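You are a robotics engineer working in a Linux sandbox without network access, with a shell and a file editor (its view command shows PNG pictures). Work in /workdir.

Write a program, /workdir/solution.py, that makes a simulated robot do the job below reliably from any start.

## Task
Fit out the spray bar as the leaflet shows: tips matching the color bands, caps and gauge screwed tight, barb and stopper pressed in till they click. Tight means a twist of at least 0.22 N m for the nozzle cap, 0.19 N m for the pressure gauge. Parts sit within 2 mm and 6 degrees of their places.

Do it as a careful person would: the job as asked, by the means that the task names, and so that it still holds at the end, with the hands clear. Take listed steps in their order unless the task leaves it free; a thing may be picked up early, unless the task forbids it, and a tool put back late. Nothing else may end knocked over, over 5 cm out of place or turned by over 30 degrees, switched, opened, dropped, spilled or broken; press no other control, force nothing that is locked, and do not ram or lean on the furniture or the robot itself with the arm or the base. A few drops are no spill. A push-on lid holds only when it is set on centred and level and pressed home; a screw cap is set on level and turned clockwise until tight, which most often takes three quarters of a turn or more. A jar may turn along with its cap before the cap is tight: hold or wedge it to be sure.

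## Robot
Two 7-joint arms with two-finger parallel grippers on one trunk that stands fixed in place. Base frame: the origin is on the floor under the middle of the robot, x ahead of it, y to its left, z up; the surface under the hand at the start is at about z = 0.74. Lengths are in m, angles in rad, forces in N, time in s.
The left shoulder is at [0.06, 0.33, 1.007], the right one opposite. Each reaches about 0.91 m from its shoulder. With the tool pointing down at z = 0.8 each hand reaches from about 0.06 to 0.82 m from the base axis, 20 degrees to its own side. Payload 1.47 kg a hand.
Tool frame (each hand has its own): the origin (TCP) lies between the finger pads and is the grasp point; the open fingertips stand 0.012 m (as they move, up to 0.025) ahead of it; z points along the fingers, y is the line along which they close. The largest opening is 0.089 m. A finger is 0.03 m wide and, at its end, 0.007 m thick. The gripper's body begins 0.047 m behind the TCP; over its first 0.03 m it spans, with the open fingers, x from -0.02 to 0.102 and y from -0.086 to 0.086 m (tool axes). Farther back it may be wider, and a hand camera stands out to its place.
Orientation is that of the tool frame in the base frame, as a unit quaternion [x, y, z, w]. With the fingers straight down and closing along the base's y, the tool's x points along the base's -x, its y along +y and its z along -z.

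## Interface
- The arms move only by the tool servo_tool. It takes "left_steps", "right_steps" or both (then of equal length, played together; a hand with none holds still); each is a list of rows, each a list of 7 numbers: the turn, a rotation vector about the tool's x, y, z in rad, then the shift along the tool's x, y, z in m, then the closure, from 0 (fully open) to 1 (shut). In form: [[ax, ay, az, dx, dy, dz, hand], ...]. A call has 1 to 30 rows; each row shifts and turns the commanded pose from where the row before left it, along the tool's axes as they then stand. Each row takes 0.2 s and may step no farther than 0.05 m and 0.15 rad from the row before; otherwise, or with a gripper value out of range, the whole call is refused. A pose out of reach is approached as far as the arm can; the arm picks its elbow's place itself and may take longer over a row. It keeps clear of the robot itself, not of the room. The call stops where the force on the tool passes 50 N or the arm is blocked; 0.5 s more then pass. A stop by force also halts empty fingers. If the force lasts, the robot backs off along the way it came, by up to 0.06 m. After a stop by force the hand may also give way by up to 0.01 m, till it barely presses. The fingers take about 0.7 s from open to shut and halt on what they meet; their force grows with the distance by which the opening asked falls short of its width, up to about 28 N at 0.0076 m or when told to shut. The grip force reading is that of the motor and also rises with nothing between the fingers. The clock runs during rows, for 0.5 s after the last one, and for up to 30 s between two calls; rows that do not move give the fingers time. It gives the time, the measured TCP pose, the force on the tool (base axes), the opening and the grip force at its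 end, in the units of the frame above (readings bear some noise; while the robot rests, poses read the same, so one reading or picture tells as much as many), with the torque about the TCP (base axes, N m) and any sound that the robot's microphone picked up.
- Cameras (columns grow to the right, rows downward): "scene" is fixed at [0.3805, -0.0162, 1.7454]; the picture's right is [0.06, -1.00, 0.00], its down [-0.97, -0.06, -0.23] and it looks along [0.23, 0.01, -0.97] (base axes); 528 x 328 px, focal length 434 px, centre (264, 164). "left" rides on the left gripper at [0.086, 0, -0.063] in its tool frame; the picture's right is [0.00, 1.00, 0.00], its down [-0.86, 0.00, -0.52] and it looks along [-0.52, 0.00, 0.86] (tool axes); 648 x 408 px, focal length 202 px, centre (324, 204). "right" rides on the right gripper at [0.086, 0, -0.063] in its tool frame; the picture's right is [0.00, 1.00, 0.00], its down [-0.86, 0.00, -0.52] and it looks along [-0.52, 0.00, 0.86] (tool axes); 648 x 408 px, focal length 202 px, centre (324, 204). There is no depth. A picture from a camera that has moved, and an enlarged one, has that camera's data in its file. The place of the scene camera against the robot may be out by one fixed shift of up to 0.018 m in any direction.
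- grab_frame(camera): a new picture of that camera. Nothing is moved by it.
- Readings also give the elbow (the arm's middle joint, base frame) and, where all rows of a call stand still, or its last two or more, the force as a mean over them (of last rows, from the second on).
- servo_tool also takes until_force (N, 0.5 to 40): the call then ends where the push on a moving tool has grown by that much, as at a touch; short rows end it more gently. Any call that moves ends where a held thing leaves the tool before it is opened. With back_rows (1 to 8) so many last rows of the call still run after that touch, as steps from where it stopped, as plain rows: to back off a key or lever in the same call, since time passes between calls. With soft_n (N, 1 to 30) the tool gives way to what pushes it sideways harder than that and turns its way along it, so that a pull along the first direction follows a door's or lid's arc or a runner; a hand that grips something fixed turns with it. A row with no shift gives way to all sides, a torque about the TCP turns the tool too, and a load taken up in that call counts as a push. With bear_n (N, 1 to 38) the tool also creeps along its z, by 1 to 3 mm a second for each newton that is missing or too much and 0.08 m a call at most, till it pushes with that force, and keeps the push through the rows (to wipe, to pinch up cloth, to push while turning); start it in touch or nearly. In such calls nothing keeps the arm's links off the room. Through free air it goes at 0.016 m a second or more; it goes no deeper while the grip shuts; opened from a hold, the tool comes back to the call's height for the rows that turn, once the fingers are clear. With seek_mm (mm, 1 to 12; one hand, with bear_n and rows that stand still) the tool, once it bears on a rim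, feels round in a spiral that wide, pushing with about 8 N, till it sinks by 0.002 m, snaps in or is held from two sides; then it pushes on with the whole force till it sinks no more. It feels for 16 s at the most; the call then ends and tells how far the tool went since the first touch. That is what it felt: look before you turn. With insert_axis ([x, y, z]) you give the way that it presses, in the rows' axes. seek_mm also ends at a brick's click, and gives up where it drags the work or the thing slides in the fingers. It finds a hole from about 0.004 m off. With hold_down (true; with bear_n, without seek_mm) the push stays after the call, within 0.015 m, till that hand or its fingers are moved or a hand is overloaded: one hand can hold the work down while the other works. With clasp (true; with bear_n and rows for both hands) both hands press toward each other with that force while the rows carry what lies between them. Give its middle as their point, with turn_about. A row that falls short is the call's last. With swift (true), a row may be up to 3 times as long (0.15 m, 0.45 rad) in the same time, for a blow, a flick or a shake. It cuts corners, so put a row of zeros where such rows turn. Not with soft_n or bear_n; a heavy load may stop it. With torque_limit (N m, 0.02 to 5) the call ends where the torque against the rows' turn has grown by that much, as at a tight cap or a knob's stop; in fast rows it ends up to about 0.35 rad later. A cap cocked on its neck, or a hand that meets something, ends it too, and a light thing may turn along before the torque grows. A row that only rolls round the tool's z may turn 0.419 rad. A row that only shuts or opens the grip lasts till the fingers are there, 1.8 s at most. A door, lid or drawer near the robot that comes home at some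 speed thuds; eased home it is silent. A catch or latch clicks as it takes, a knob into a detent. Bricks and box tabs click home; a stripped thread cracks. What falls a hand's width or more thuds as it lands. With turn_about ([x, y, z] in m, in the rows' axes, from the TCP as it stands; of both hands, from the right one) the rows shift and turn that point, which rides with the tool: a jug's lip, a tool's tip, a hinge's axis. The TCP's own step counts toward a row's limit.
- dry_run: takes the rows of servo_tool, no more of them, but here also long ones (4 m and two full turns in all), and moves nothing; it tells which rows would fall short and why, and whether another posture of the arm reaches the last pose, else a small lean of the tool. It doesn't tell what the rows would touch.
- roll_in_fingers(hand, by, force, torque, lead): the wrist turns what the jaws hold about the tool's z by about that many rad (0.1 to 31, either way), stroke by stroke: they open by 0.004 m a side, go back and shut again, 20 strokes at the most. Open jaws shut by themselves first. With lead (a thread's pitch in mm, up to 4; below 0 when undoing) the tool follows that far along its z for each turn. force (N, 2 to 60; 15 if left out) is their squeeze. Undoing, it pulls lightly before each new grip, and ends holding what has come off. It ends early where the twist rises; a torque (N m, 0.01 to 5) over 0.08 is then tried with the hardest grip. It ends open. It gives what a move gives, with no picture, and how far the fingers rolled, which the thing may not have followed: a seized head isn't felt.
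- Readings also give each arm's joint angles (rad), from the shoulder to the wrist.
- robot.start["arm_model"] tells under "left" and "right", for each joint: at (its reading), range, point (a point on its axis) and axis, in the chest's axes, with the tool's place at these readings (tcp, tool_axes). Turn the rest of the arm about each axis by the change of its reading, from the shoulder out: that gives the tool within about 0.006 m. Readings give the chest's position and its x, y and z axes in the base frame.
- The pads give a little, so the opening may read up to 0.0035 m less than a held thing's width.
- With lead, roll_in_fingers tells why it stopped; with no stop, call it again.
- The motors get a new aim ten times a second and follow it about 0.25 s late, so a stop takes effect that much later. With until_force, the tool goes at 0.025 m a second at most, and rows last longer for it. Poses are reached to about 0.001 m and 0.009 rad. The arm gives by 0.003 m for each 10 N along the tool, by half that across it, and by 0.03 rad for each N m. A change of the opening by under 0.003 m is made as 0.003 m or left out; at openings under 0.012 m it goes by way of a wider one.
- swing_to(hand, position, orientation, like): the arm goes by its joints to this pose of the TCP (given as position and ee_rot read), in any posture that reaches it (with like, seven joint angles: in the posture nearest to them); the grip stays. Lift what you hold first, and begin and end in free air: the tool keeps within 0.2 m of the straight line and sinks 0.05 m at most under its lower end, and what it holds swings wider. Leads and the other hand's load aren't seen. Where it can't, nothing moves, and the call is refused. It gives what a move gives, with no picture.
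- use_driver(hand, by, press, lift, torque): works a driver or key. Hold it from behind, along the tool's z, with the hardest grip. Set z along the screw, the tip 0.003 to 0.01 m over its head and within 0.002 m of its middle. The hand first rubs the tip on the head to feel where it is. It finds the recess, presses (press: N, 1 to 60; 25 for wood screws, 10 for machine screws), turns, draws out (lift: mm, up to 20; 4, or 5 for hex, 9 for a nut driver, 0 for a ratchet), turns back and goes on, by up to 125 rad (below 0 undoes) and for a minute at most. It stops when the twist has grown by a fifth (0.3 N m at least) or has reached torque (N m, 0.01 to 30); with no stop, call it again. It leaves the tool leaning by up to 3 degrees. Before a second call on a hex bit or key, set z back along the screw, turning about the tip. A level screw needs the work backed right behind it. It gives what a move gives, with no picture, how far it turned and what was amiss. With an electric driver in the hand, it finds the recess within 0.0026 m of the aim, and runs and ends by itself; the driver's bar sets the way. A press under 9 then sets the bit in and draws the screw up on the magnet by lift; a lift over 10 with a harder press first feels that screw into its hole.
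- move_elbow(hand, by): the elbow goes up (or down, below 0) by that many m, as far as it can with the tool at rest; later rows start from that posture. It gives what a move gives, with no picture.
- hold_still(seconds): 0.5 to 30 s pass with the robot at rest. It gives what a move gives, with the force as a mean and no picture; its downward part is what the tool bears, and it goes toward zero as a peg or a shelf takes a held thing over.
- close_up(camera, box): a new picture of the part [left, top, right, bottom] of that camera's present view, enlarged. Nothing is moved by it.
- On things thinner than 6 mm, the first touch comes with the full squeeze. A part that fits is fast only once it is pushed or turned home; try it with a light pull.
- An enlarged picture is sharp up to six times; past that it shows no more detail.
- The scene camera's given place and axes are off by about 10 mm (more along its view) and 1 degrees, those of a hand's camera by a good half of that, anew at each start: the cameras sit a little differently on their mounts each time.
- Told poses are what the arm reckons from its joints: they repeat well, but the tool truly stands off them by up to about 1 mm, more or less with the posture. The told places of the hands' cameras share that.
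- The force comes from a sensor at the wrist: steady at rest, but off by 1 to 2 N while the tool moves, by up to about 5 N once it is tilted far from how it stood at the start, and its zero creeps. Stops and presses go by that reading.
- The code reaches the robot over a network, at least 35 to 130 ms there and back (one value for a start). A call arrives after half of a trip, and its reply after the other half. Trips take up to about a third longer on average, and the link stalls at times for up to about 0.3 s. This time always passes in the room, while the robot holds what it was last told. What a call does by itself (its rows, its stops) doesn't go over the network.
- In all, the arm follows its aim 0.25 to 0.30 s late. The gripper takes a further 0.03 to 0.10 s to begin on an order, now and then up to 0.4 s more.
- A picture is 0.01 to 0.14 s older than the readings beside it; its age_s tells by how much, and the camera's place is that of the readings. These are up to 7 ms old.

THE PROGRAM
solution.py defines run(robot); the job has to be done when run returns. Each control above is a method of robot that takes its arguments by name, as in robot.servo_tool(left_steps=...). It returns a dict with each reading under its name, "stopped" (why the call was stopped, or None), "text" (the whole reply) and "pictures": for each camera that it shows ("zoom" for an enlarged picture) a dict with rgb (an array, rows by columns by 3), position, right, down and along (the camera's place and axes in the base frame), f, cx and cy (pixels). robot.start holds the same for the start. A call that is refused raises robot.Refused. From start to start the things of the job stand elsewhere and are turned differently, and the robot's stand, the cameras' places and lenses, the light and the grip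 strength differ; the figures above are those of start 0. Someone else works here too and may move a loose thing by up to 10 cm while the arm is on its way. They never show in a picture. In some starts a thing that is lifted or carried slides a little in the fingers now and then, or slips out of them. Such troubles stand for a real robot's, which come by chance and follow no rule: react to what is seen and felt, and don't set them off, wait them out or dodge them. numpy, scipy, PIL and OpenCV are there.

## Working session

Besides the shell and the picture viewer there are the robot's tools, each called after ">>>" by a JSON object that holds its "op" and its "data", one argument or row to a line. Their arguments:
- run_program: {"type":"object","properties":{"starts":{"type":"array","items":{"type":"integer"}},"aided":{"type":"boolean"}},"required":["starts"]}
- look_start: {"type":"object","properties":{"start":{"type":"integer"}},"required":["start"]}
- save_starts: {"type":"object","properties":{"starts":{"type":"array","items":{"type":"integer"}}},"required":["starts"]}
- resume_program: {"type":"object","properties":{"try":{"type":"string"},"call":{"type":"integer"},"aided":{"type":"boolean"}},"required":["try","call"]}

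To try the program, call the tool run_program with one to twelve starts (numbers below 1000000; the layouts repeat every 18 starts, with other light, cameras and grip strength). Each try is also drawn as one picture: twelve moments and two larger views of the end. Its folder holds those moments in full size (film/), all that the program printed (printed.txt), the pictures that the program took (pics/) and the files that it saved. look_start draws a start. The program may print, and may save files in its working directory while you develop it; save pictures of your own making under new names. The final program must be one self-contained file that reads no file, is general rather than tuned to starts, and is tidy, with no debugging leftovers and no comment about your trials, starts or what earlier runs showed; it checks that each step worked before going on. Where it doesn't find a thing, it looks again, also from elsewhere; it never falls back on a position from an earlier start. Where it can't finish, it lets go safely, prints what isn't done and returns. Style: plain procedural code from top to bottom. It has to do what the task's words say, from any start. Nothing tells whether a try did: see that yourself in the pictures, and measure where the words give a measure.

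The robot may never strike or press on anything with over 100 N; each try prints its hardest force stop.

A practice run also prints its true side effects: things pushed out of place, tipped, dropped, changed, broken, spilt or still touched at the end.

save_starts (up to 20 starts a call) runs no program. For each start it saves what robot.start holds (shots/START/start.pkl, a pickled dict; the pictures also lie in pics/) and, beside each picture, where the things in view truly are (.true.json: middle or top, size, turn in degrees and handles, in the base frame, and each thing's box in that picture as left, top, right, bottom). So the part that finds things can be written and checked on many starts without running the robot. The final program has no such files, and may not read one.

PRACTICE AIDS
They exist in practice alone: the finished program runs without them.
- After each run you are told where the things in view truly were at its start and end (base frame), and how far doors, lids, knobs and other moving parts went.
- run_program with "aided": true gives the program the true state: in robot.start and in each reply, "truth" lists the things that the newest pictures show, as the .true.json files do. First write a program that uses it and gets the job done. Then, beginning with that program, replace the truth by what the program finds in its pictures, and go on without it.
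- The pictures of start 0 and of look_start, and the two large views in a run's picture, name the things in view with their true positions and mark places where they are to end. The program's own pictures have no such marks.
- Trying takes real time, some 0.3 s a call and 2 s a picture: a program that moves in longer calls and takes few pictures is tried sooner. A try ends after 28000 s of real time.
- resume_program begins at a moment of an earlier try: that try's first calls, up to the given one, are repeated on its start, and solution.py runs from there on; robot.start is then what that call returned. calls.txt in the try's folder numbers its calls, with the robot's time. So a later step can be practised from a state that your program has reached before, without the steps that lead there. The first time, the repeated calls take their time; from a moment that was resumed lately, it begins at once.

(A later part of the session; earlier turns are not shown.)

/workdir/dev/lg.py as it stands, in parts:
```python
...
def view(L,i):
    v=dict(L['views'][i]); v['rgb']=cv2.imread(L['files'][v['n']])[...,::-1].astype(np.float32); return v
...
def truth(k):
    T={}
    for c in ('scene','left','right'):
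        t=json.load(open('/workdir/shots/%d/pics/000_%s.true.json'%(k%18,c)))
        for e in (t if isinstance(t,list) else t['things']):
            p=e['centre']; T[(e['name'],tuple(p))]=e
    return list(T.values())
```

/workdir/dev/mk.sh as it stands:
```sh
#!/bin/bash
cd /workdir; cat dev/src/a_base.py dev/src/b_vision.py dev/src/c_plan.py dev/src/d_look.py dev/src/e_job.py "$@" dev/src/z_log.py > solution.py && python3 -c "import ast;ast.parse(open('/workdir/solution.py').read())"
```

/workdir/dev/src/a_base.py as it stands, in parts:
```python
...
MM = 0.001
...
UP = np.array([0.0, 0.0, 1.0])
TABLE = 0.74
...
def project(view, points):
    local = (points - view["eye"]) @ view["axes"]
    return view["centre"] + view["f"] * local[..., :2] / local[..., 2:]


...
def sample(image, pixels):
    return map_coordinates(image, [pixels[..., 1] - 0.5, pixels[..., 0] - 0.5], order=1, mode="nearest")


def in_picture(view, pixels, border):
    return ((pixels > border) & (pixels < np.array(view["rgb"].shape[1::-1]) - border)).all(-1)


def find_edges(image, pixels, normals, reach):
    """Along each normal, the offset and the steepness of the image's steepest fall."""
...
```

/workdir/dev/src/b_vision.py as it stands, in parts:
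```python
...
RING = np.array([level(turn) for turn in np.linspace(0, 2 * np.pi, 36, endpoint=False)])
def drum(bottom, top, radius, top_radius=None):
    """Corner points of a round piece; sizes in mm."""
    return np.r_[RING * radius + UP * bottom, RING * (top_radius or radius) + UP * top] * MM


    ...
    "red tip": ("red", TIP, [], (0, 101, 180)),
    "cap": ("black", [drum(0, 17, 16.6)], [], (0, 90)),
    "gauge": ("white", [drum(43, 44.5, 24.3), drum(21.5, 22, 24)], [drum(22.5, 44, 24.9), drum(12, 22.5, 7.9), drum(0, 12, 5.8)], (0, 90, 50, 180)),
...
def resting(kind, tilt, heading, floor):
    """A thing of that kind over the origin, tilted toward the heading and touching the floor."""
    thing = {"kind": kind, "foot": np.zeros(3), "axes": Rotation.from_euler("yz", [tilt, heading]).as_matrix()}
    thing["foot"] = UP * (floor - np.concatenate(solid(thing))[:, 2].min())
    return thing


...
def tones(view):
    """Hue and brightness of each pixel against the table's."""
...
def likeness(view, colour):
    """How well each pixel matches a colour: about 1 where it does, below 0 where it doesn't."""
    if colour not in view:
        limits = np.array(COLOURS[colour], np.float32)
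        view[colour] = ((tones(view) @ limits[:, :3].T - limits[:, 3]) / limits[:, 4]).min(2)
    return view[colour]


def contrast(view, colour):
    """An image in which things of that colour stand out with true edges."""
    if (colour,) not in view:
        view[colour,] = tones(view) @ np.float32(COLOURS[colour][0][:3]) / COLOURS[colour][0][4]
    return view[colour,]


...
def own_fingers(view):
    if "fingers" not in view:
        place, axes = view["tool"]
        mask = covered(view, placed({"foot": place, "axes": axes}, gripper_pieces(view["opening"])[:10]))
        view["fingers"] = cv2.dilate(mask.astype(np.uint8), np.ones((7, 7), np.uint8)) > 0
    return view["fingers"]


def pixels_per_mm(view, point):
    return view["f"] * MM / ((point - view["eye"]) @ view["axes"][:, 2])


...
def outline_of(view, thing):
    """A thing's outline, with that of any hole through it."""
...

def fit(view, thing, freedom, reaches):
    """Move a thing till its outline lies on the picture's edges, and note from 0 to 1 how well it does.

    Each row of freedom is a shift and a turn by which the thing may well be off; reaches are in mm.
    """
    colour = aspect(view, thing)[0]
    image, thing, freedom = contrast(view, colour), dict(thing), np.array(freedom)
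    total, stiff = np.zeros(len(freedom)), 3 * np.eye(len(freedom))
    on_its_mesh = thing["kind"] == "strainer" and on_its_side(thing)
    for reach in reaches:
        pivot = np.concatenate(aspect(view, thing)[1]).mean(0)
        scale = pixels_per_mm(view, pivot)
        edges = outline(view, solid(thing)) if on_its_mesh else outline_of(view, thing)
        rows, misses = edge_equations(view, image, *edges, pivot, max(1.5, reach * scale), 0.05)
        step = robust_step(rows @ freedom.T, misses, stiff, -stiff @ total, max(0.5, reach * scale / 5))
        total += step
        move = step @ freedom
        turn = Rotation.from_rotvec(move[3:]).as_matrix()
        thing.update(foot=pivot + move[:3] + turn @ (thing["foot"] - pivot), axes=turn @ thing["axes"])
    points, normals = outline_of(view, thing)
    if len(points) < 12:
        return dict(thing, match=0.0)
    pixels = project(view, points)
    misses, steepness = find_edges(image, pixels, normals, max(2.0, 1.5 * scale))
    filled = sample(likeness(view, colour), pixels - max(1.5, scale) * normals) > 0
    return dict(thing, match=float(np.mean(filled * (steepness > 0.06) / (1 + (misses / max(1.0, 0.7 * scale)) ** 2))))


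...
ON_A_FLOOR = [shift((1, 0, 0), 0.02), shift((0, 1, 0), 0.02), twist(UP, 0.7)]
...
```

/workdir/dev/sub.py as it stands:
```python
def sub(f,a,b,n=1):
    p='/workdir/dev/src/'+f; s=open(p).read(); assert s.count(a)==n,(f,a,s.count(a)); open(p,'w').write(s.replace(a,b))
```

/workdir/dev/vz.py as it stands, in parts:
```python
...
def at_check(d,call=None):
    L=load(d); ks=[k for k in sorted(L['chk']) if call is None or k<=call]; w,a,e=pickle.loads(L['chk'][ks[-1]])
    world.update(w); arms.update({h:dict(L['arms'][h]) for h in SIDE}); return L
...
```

```bash
cd /workdir; python3 - <<'E'
exec(open('/workdir/dev/sub.py').read())
sub('b_vision.py','''[drum(0, 17, 16.6)], [], (0, 90)),''','''[drum(0, 17, 16.6)], [], (0, 180, 90)),''')
sub('b_vision.py','''def fit(view, thing, freedom, reaches):''','''def looks_hollow(view, cap):
    """Whether the upper end of a standing cap shows its dark inner wall rather than its even top."""
    top = cap["foot"] + UP * max(0, 17 * MM * cap["axes"][2, 2])
    light = sample(tones(view)[..., 2], project(view, top + RING[:, None] * np.linspace(9.5, 14.5, 11)[:, None] * MM))
    return np.median(np.ptp(light, axis=1))


def fit(view, thing, freedom, reaches):''')
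E
cat > /tmp/a.py <<'E'
exec(open('/workdir/dev/vz.py').read())
L=at_check('runs/031_start75',740)
def test(v,xy,lab):
    t=resting('cap',0,0,TABLE); t['foot'][:2]=xy
    if not in_picture(v,project(v,t['foot']),25) or sample(own_fingers(v),project(v,t['foot'][None]))[0]: return
    f=fit(v,t,ON_A_FLOOR,(4,2,1.2)); P,n=outline_of(v,f); px=project(v,P); sc=pixels_per_mm(v,f['foot'])
    m,s=find_edges(contrast(v,'black'),px,n,max(2,1.5*sc)); fl=sample(likeness(v,'black'),px-max(1.5,sc)*n)>0
    print(lab,v['call'],'px/mm %.1f'%sc,'m %.2f'%f['match'],'hollow %.2f'%looks_hollow(v,f),'filled %.2f steep %.2f miss med %.2f sd %.2f'%(fl.mean(),(s>0.06).mean(),np.median(m)/sc,np.std(m)/sc))
for i,v in enumerate(L['views']):
    if 705<=v['call']<=750: test(view(L,i),(0.608,-0.334),'down')
    if 800<=v['call']<=809: test(view(L,i),(0.549,-0.130),'down')
import glob
R=[]
for d in sorted(glob.glob('/workdir/runs/031_*')):
    L=at_check(d,100); T=[np.array(e['centre']) for e in truth(L['k']) if e['name']=='nozzle cap']
    for i,v in enumerate(L['views']):
        if 'calibrate' in v['stack'] or i>60: continue
        vv=None
        for c in T:
            if in_picture(dict(v,rgb=np.zeros((408,648,3))),project(v,c),25):
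                vv=vv or view(L,i); t=resting('cap',0,0,TABLE); t['foot'][:2]=c[:2]; f=fit(vv,t,ON_A_FLOOR,(4,2,1.2))
                if f['match']>0.45: R.append((pixels_per_mm(vv,c),looks_hollow(vv,f)))
R=np.array(R)
for lo,hi in ((0,0.8),(0.8,1.2),(1.2,2.5),(2.5,9)):
    r=R[(R[:,0]>lo)&(R[:,0]<=hi),1]; print(lo,hi,len(r),np.percentile(r,[50,90,99,100]).round(2) if len(r) else '')
E
python3 /tmp/a.py
```

```text
down 707 px/mm 1.2 m 0.25 hollow 0.53 filled 0.71 steep 0.58 miss med -0.94 sd 1.27
down 711 px/mm 1.1 m 0.80 hollow 0.57 filled 1.00 steep 0.92 miss med -0.08 sd 0.76
down 715 px/mm 0.8 m 0.43 hollow 0.52 filled 0.99 steep 0.61 miss med -1.74 sd 1.56
down 719 px/mm 0.8 m 0.69 hollow 0.87 filled 1.00 steep 0.86 miss med -0.45 sd 1.08
down 741 px/mm 1.8 m 0.89 hollow 0.72 filled 1.00 steep 1.00 miss med 0.05 sd 0.27
down 744 px/mm 1.9 m 0.49 hollow 0.59 filled 1.00 steep 0.69 miss med 0.08 sd 1.05
down 749 px/mm 3.5 m 0.38 hollow 0.84 filled 0.57 steep 0.57 miss med -0.33 sd 0.90
down 800 px/mm 2.1 m 0.42 hollow 0.71 filled 0.96 steep 0.69 miss med -0.52 sd 0.99
down 803 px/mm 1.9 m 0.45 hollow 0.58 filled 0.86 steep 0.87 miss med -0.48 sd 0.86
down 808 px/mm 3.5 m 0.42 hollow 0.74 filled 0.79 steep 0.85 miss med -0.19 sd 0.89
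0 0.8 0 
0.8 1.2 149 [0.02 0.03 0.05 0.06]
1.2 2.5 70 [0.02 0.04 0.05 0.05]
2.5 9 19 [0.05 0.1  0.2  0.22]
```

```bash
cd /workdir; wc -l dev/src/*.py; cat dev/mk.sh; cat dev/sub.py; cat dev/src/a_base.py
```

```text
  475 dev/src/a_base.py
  515 dev/src/b_vision.py
  288 dev/src/c_plan.py
   85 dev/src/d_look.py
  589 dev/src/e_job.py
   41 dev/src/z_log.py
 1993 total
#!/bin/bash
cd /workdir; cat dev/src/a_base.py dev/src/b_vision.py dev/src/c_plan.py dev/src/d_look.py dev/src/e_job.py "$@" dev/src/z_log.py > solution.py && python3 -c "import ast;ast.parse(open('/workdir/solution.py').read())"
def sub(f,a,b,n=1):
    p='/workdir/dev/src/'+f; s=open(p).read(); assert s.count(a)==n,(f,a,s.count(a)); open(p,'w').write(s.replace(a,b))
"""Fit out the spray bar: strainers, gaskets, tips, caps, gauge, then barb and stopper.

Every part is found and measured with the hand cameras.  The bar may stand beyond the reach of an
upright tool, so the hands work leaning outward, camera on top, and hold the parts at that slant.
A tool pose is a place, a heading (where the camera side points) and a lean; the jaws close level.
Lengths are in metres and angles in radians, except where a name or a comment says mm.
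"""
import cv2
import numpy as np
from scipy.ndimage import gaussian_filter1d, map_coordinates, maximum_filter1d
from scipy.optimize import linear_sum_assignment
from scipy.spatial.transform import Rotation

MM = 0.001
DEG = np.pi / 180
UP = np.array([0.0, 0.0, 1.0])
TABLE = 0.74
TRAVEL_Z = 0.91
SIDE = {"left": 1, "right": -1}
OTHER = {"left": "right", "right": "left"}
FULL_OPEN = 0.0888
CAMERA_PLACE = np.array([0.086, 0.0, -0.063])
CAMERA_AXES = np.array([[0.0, -0.856, -0.517], [1.0, 0.0, 0.0], [0.0, -0.517, 0.856]])

arms = {}       # per hand: commanded pose, jaw closure, camera calibration
world = {}      # the robot, its last readings, and what has been seen of the table


class Trouble(Exception):
    """A step did not work out; the text says how."""


# ---------------------------------------------------------------- geometry

def unit(v):
    return v / np.linalg.norm(v, axis=-1, keepdims=True)


def level(heading):
    return np.array([np.cos(heading), np.sin(heading), 0.0])


def wrap(angle):
    return (angle + np.pi) % (2 * np.pi) - np.pi


def across(a, b):
    """Distance between two places, seen from above."""
    return float(np.hypot(a[0] - b[0], a[1] - b[1]))


def tool_axes(heading, lean):
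    x = np.cos(lean) * level(heading) + np.sin(lean) * UP
    z = np.sin(lean) * level(heading) - np.cos(lean) * UP
    return np.column_stack([x, np.cross(z, x), z])


def shoulder(hand):
    return np.array([0.06, 0.33 * SIDE[hand], 1.007])


def outward(hand, place):
    """Heading from the shoulder to a place."""
    way = place - shoulder(hand)
    return float(np.arctan2(way[1], way[0]))


def fingertip(opening):
    """How far the fingertips stand ahead of the TCP; they swing on links of 55 mm."""
    return np.sqrt(0.055 ** 2 - (opening / 2 - 0.009) ** 2) - 0.0299


# ---------------------------------------------------------------- motion

def ask(control, **arguments):
    try:
        reply = getattr(world["robot"], control)(**arguments)
    except world["robot"].Refused as refusal:
        raise Trouble("%s was refused: %s" % (control, refusal)) from refusal
    if "left_position" in reply:
        world["readings"] = reply
        world["heard"] += reply.get("heard") or ""
    return reply


def reading(hand, name):
    return np.array(world["readings"][hand + "_" + name])


def tool_pose(hand):
    return reading(hand, "position"), Rotation.from_quat(reading(hand, "ee_rot")).as_matrix()


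def opening(hand):
    return float(reading(hand, "gripper_width"))


def take_stock(hand):
    """Take the measured pose as the one that the tool is aimed at."""
    arm = arms[hand]
    arm["place"], arm["axes"] = tool_pose(hand)
    x, y, z = arm["axes"].T
    heading = arm["aim"][1] + wrap(np.arctan2(y[0], -y[1]) - arm["aim"][1])
    arm["aim"] = arm["place"], heading, float(np.arctan2(x[2], -z[2]))


def leg(start, end, stride=0.035, turn=0.12):
    """Poses along a straight way between two poses, eased at both ends."""
    span = max(np.linalg.norm(end[0] - start[0]) / stride, np.hypot(end[1] - start[1], end[2] - start[2]) / turn)
    count = max(1, int(np.ceil(span)))
    pace = np.ones(count) if count < 2 else np.r_[0.5, np.ones(count - 1), 0.5]
    return [tuple(a + share * (b - a) for a, b in zip(start, end)) for share in np.cumsum(pace) / pace.sum()]


def aim(hand):
    return arms[hand]["aim"]


def rows_for(hand, poses):
    place, axes = arms[hand]["place"], arms[hand]["axes"]
    rows = []
    for next_place, heading, lean in poses:
        next_axes = tool_axes(heading, lean)
        turn = Rotation.from_matrix(axes.T @ next_axes).as_rotvec()
        rows.append(np.r_[turn, axes.T @ (next_place - place), arms[hand]["closure"]].tolist())
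        place, axes = next_place, next_axes
    return rows


def follow(hand, poses, free=True, **options):
    """Play the poses; returns why the robot stopped short, or None.

    Rows are steps from the robot's own aim, which is not told.  While the tool is free, each
    measured pose improves the estimate of it.
    """
    arm = arms[hand]
    for first in range(0, len(poses), 30):
        batch = poses[first:first + 30]
        reply = ask("servo_tool", **{hand + "_steps": rows_for(hand, batch)}, **options)
        place, axes = batch[-1][0], tool_axes(*batch[-1][1:])
        trust = free * min(1.0, 0.4 + len(batch) / 25)
        measured, measured_axes = tool_pose(hand)
        turn = Rotation.from_matrix(axes.T @ measured_axes).as_rotvec()
        arm.update(aim=batch[-1], place=place + trust * (measured - place),
                   axes=axes @ Rotation.from_rotvec(0.4 * free * turn).as_matrix())
        if reply["stopped"]:
            take_stock(hand)
            return reply["stopped"]
    return None


def off_pose(hand):
    """Whether the tool stands clearly off its aim."""
    place, axes = tool_pose(hand)
    turn = Rotation.from_matrix(axes.T @ tool_axes(*aim(hand)[1:])).magnitude()
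    return np.linalg.norm(place - aim(hand)[0]) > 5 * MM or turn > 2 * DEG


def wrist_places(hand, places, axes):
    """Where the wrist's middle is for these tool poses."""
    along = axes[..., 2]
    flange = places - 0.247 * along
    back = shoulder(hand) - flange
    return flange + 0.076 * unit(back - along * (back * along).sum(-1, keepdims=True))


def stretch(hand, places, axes):
    """Distance from shoulder to wrist; the arm is straight at 0.649."""
    return np.linalg.norm(wrist_places(hand, places, axes) - shoulder(hand), axis=-1)


def within_reach(hand, pose):
    """The pose, moved toward the shoulder or away from it till the arm is neither straight nor folded up."""
    place, heading, lean = pose
    while stretch(hand, place, tool_axes(heading, lean)) > 0.638:
        place = place - 0.003 * level(outward(hand, place))
    while stretch(hand, place, tool_axes(heading, lean)) < 0.24:
        place = place + 0.003 * level(outward(hand, place))
    return place, heading, lean


def unwound(hand, pose):
    """The same pose with its heading counted so that the wrist is twisted least."""
    straight = outward(hand, pose[0])
    return pose[0], straight + wrap(pose[1] - straight), pose[2]


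def raised(pose, by):
    return pose[0] + UP * by, pose[1], pose[2]


def orbit(pose, centre, by):
    """The pose turned about an upright line."""
    return centre + Rotation.from_rotvec(UP * by).apply(pose[0] - centre), pose[1] + by, pose[2]


def twisted(hand):
    """Whether the arm has wound itself out of its plain posture."""
    joints = reading(hand, "joint angles")
    return (np.abs(joints[[2, 4]]) > 1.3).any() or joints[5] < -0.2 or abs(reading(hand, "elbow")[1]) > 0.45


def in_steps(hand, poses):
    """The way from the present aim through some poses, in steps that the arm can take."""
    return [step for a, b in zip([aim(hand)] + poses, poses)
            for step in (leg(a, b, 0.025) if np.linalg.norm(a[0] - b[0]) > 0.04 or np.ptp([a[1:], b[1:]], 0).max() > 0.1 else [b])]


def in_reach(hand, poses, further):
    """Whether the arm, going on from its present posture, gets through the poses and then the further ones."""
    steps = in_steps(hand, poses)
    steps = steps[::-int(np.ceil(len(steps) / (30 - len(further))))][::-1]
    reply = ask("dry_run", **{hand + "_steps": rows_for(hand, steps + list(further))})
    if "every row is in reach" not in reply["text"]:
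        note("DRY", len(steps), len(further), reply["text"][:150], reading(hand, "joint angles"))
    return "every row is in reach" in reply["text"]


def go_along(hand, poses):
    """Move through poses in free air; returns whether the tool has reached the last."""
    stopped = follow(hand, in_steps(hand, poses))
    if stopped:
        raise Trouble("the %s arm stopped on its way: %s" % (hand, stopped))
    arrived = not off_pose(hand)
    if not arrived:
        note("SHORT", (tool_pose(hand)[0] - aim(hand)[0]) / MM, reading(hand, "joint angles"))
        take_stock(hand)
    return arrived


def high_way(hand, end):
    """Poses straight up and then across, above everything."""
    top = raised(aim(hand), max(0, TRAVEL_Z - aim(hand)[0][2]))
    return [top] + [within_reach(hand, step) for step in leg(top, end, 0.03, 0.095)[:-1]] + [end]


def gate(hand, pose):
    """A pose near the given one that is high and open enough for the arm to swing by its joints."""
    place, heading, lean = pose
    farther = 0.35 * max(0, np.sin(lean) - 0.5)
    x, y, _ = shoulder(hand) + level(outward(hand, place)) * (np.clip(across(place, shoulder(hand)), 0.42, 0.54) + farther)
    return within_reach(hand, (np.array([x, np.clip(y, -0.38, 0.38), max(1.0 - farther / 3, place[2])]), heading, max(0, lean)))


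def swing(hand, pose):
    """Swing the arm into its plain posture, elbow up, at that pose; returns whether it found a way."""
    place, heading, lean = pose
    bearing = outward(hand, place)
    plain = [-SIDE[hand] * bearing, 0.1, 0.0, 1.8, 0.0, 1.0, SIDE[hand] * (heading - bearing)]
    try:
        ask("swing_to", hand=hand, position=place.tolist(), like=plain,
            orientation=Rotation.from_matrix(tool_axes(heading, lean)).as_quat().tolist())
    except Trouble as refusal:
        note("REFUSED", str(refusal)[:40], reading(hand, "joint angles"))
        return False
    arms[hand]["aim"] = pose
    take_stock(hand)
    return True


def swing_toward(hand, pose):
    """Rise and swing over to the neighbourhood of a pose; a badly wound arm goes by way of other poses."""
    place, heading, lean = aim(hand)
    others = [(np.array([x, y * SIDE[hand], z]), 0.0, 10 * DEG)
              for x, y, z in ((0.58, 0.3, 1.03), (0.58, 0.05, 1.03), (0.45, 0.2, 1.12), (0.62, 0.2, 1.12))]
    for turn in ((heading, lean), (outward(hand, place), 50 * DEG), (heading, 30 * DEG), (heading, 0.0)):
        go_along(hand, high_way(hand, gate(hand, (place, *turn))))
        note("gate", np.degrees(turn), reading(hand, "joint angles")) if twisted(hand) else None
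        if swing(hand, gate(hand, pose)):
            return
        if any(swing(hand, other) for other in [aim(hand)] + others):
            swing(hand, gate(hand, pose))
            return


def travel(hand, pose, further=()):
    """Go to a pose or to the place over it, in a posture from which the further poses are in reach as well."""
    end = unwound(hand, raised(pose, max(0, TRAVEL_Z - pose[0][2])))
    for attempt in range(3):
        if attempt or twisted(hand) or across(aim(hand)[0], end[0]) > 0.2 or not in_reach(hand, high_way(hand, end), further):
            swing_toward(hand, end)
        if go_along(hand, high_way(hand, end)):
            return
    raise Trouble("the %s arm does not reach its pose" % hand)


def creep(hand, place, force=5.0, slow=4 * MM):
    """Move straight to a place, the last bit slowly, and stop at a touch; returns whether one came."""
    start, (_, heading, lean) = arms[hand]["place"], aim(hand)
    length = np.linalg.norm(place - start) + 1e-9
    way, fast = (place - start) / length, max(0, length - slow)
    marks = np.r_[np.linspace(0, fast, int(np.ceil(fast / (5 * MM))) + 1)[1:],
                  np.linspace(fast, length, int(np.ceil((length - fast) / MM)) + 1)[1:]]
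    stopped = follow(hand, [(start + way * mark, heading, lean) for mark in marks], free=force < 6, until_force=force)
    if stopped and "force" not in stopped:
        raise Trouble("the %s arm stopped on its way: %s" % (hand, stopped))
    if stopped:
        reached = start + way * ((tool_pose(hand)[0] - start) @ way)
        arms[hand].update(place=reached, axes=tool_axes(heading, lean), aim=(reached, heading, lean))
    return bool(stopped)


def lower_to(hand, height, force=5.0, slow=4 * MM):
    return creep(hand, np.r_[aim(hand)[0][:2], height], force, slow)


def press(hand, force, seconds, **options):
    """Press straight down with that force and ease off again; returns the height reached under the load."""
    heading, lean = aim(hand)[1:]
    heights = []
    for push, time, ways in ((force, seconds, options), (2.0, 0.8 + force / 30, {"soft_n": 3.0})):
        rows = [[0.0] * 6 + [arms[hand]["closure"]]] * round(time / 0.2)
        before = world["readings"]["clock"]
        reply = ask("servo_tool", **{hand + "_steps": rows}, bear_n=push, insert_axis=(-tool_pose(hand)[1][2]).tolist(), **ways)
        heights.append(tool_pose(hand)[0][2])
        note("bear", push, ways, round(reply["clock"] - before, 1), (tool_pose(hand)[0] - aim(hand)[0]) / MM, reading(hand, "wrist_force"), opening(hand) / MM, reply.get("heard") or "", (reply["stopped"] or "")[:90])
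    take_stock(hand)
    arms[hand]["aim"] = aim(hand)[0], heading, lean
    return heights[0]


def glide(hand, *poses, stride=0.01):
    """Move through some poses in free air."""
    stopped = follow(hand, [step for a, b in zip((aim(hand),) + poses, poses) for step in leg(a, b, stride)])
    if stopped:
        raise Trouble("the %s arm stopped on its way: %s" % (hand, stopped))


def settle(hand, pose, within=0.4 * MM, tries=4):
    """Go to a pose close by, and nudge the tool till it reads that near it."""
    place, heading, lean = pose
    for attempt in range(tries):
        nudge = 0.25 * DEG * np.array([np.cos(2.4 * attempt), np.sin(2.4 * attempt)]) * (attempt > 0)
        glide(hand, (place, heading + nudge[0], lean + nudge[1]))
        miss = place - tool_pose(hand)[0]
        if np.hypot(*miss[:2]) < within * (1 + attempt / tries) and abs(miss[2]) < 2.5 * within:
            return
    if off_pose(hand):
        raise Trouble("the %s arm does not reach its pose" % hand)


def set_jaws(hand, gap):
    """Open or shut the jaws to that gap; returns the opening reached."""
    arms[hand]["closure"] = float(np.clip(1 - gap / FULL_OPEN, 0, 1))
    ask("servo_tool", **{hand + "_steps": [[0.0] * 6 + [arms[hand]["closure"]]]})
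    return opening(hand)


def park(hand):
    travel(hand, (np.array([0.42, 0.50 * SIDE[hand], 1.0]), 20 * DEG * SIDE[hand], 10 * DEG))


# ---------------------------------------------------------------- pictures

def take_view(hand, box):
    """An enlarged picture from a hand camera, with the camera's calibrated pose."""
    picture = ask("close_up", camera=hand, box=[int(round(side)) for side in box])["pictures"]["zoom"]
    place, axes = tool_pose(hand)
    arm = arms[hand]
    return {"rgb": picture["rgb"].astype(np.float32), "f": picture["f"],
            "centre": np.array([picture["cx"], picture["cy"]]), "hand": hand,
            "eye": place + axes @ arm["eye"], "axes": axes @ arm["eye_axes"],
            "tool": (place, axes), "opening": opening(hand)}


def project(view, points):
    local = (points - view["eye"]) @ view["axes"]
    return view["centre"] + view["f"] * local[..., :2] / local[..., 2:]


def on_plane(view, pixels, height):
    """Where the sight lines through these pixels meet a level plane."""
    flat = (np.asarray(pixels, float) - view["centre"]) / view["f"]
    rays = np.concatenate([flat, np.ones_like(flat[..., :1])], -1) @ view["axes"].T
    return view["eye"] + rays * (height - view["eye"][2]) / np.minimum(rays[..., 2:], -1e-3)


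def view_of(hand, point, zoom):
    """A picture enlarged around a point of the room."""
    place, axes = tool_pose(hand)
    lens = arms[hand]["lens"]
    local = ((point - place) @ axes - arms[hand]["eye"]) @ arms[hand]["eye_axes"]
    half = lens["size"] / 2 / zoom
    middle = np.clip(lens["centre"] + lens["f"] * local[:2] / local[2], half, lens["size"] - half)
    return take_view(hand, np.r_[middle - half, middle + half])


def sample(image, pixels):
    return map_coordinates(image, [pixels[..., 1] - 0.5, pixels[..., 0] - 0.5], order=1, mode="nearest")


def in_picture(view, pixels, border):
    return ((pixels > border) & (pixels < np.array(view["rgb"].shape[1::-1]) - border)).all(-1)


def find_edges(image, pixels, normals, reach):
    """Along each normal, the offset and the steepness of the image's steepest fall."""
    offsets = np.arange(-reach - 3, reach + 3.01, 0.5)
    profiles = sample(image, pixels[:, None] + offsets[:, None] * normals[:, None])
    fall = -2 * gaussian_filter1d(profiles, 2.0, axis=1, order=1)[:, 5:-5]
    best = fall[:, 1:-1].argmax(1) + 1
    before, peak, after = (fall[np.arange(len(best)), best + k] for k in (-1, 0, 1))
    fine = np.clip(0.5 * (before - after) / np.minimum(before - 2 * peak + after, -1e-9), -1, 1)
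    return offsets[5:-5][best] + 0.5 * fine, peak * ((peak >= before) & (peak >= after))


def edge_equations(view, image, points, normals, pivot, reach, least):
    """How a shift and a turn about the pivot move an outline toward the picture's edges.

    Returns one row of six factors (pixels per metre and per radian) and one miss in pixels for
    each outline point that has an edge within reach.
    """
    pixels = project(view, points)
    misses, steepness = find_edges(image, pixels, normals, reach)
    local = (points - view["eye"]) @ view["axes"]
    pull = np.column_stack([normals, -(normals * local[:, :2]).sum(1) / local[:, 2]])
    pull = (pull * view["f"] / local[:, 2:]) @ view["axes"].T
    good = (steepness > least) & in_picture(view, pixels, 4)
    return np.column_stack([pull, np.cross(points - pivot, pull)])[good], misses[good]


def robust_step(rows, misses, prior_rows, prior_misses, scale):
    """Least squares that lets stray edges go; the prior rows come in units of their spread."""
    step = np.zeros(rows.shape[1])
    for spread in (4 * scale, 2 * scale, scale, scale, scale):
        weights = 1 / (1 + ((misses - rows @ step) / spread) ** 2)
        step = np.linalg.solve((rows.T * weights) @ rows + prior_rows.T @ prior_rows,
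                               (rows.T * weights) @ misses + prior_rows.T @ prior_misses)
    return step


# ---------------------------------------------------------------- camera calibration

def finger_outline(view):
    """Points on the finger edges that a hand's camera sees, and their normals in the picture."""
    face, tip = view["opening"] / 2, fingertip(view["opening"])
    lines = []
    for side in (-1, 1):
        lines += [((x, side * face, tip - 0.75 * MM), (1, 0, 0), (0, -side, 0))
                  for x in np.linspace(-10, 10, 14) * MM]
        lines += [((-14.7 * MM, side * face, tip - back), (0, 0, 1), (0, -side, 0))
                  for back in np.linspace(5, 32, 18) * MM]
        lines += [((14.8 * MM, side * (face + out), tip - 0.9 * MM), (0, 1, 0), (0, 0, 1))
                  for out in np.linspace(2.5, 5.2, 6) * MM]
        lines += [((15.7 * MM, side * (face + 6.8 * MM), tip - back), (0, 0, 1), (0, side, 0))
                  for back in np.linspace(5, 18, 12) * MM if face > 30 * MM]
    points, tangents, outwards = (np.array(column, float) for column in zip(*lines))
    pixels = project(view, points)
    along = project(view, points + 0.1 * MM * tangents) - pixels
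    normals = unit(np.column_stack([along[:, 1], -along[:, 0]]))
    side = np.sign(((project(view, points + 0.1 * MM * outwards) - pixels) * normals).sum(1))
    return points, normals * side[:, None]


def calibrate(hand):
    """Find how the camera sits on the hand from its view of the hand's own fingers."""
    views = []
    for gap, boxes in ((0.02, [(243, 204, 405, 306)]), (FULL_OPEN, [(170, 220, 332, 322), (316, 220, 478, 322)])):
        set_jaws(hand, gap)
        views += [take_view(hand, box) for box in boxes]
    eye, axes = CAMERA_PLACE, unit(CAMERA_AXES.T).T
    pivot = np.array([0.0, 0.0, 0.015])
    for reach in (70, 50, 30, 16, 8, 4, 3, 3):
        found = []
        for view in views:
            view = dict(view, eye=eye, axes=axes)
            darkness = -view["rgb"][..., 2] / np.percentile(view["rgb"][..., 2], 75)
            found.append(edge_equations(view, darkness, *finger_outline(view), pivot, reach, 0.06))
        rows, misses = (np.concatenate(column) for column in zip(*found))
        steady = np.diag([1 / 0.01] * 3 + [1 / (0.1 * DEG if reach > 20 else 2 * DEG)] * 3) * max(1, reach / 4)
        step = robust_step(rows, misses, steady, np.zeros(6), max(0.4, reach / 12))
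        back = Rotation.from_rotvec(-step[3:]).as_matrix()
        eye, axes = pivot + back @ (eye - pivot - step[:3]), back @ axes
    arms[hand].update(eye=eye, eye_axes=axes)
    return np.sum(np.abs(misses) < 1.5) > 100
```

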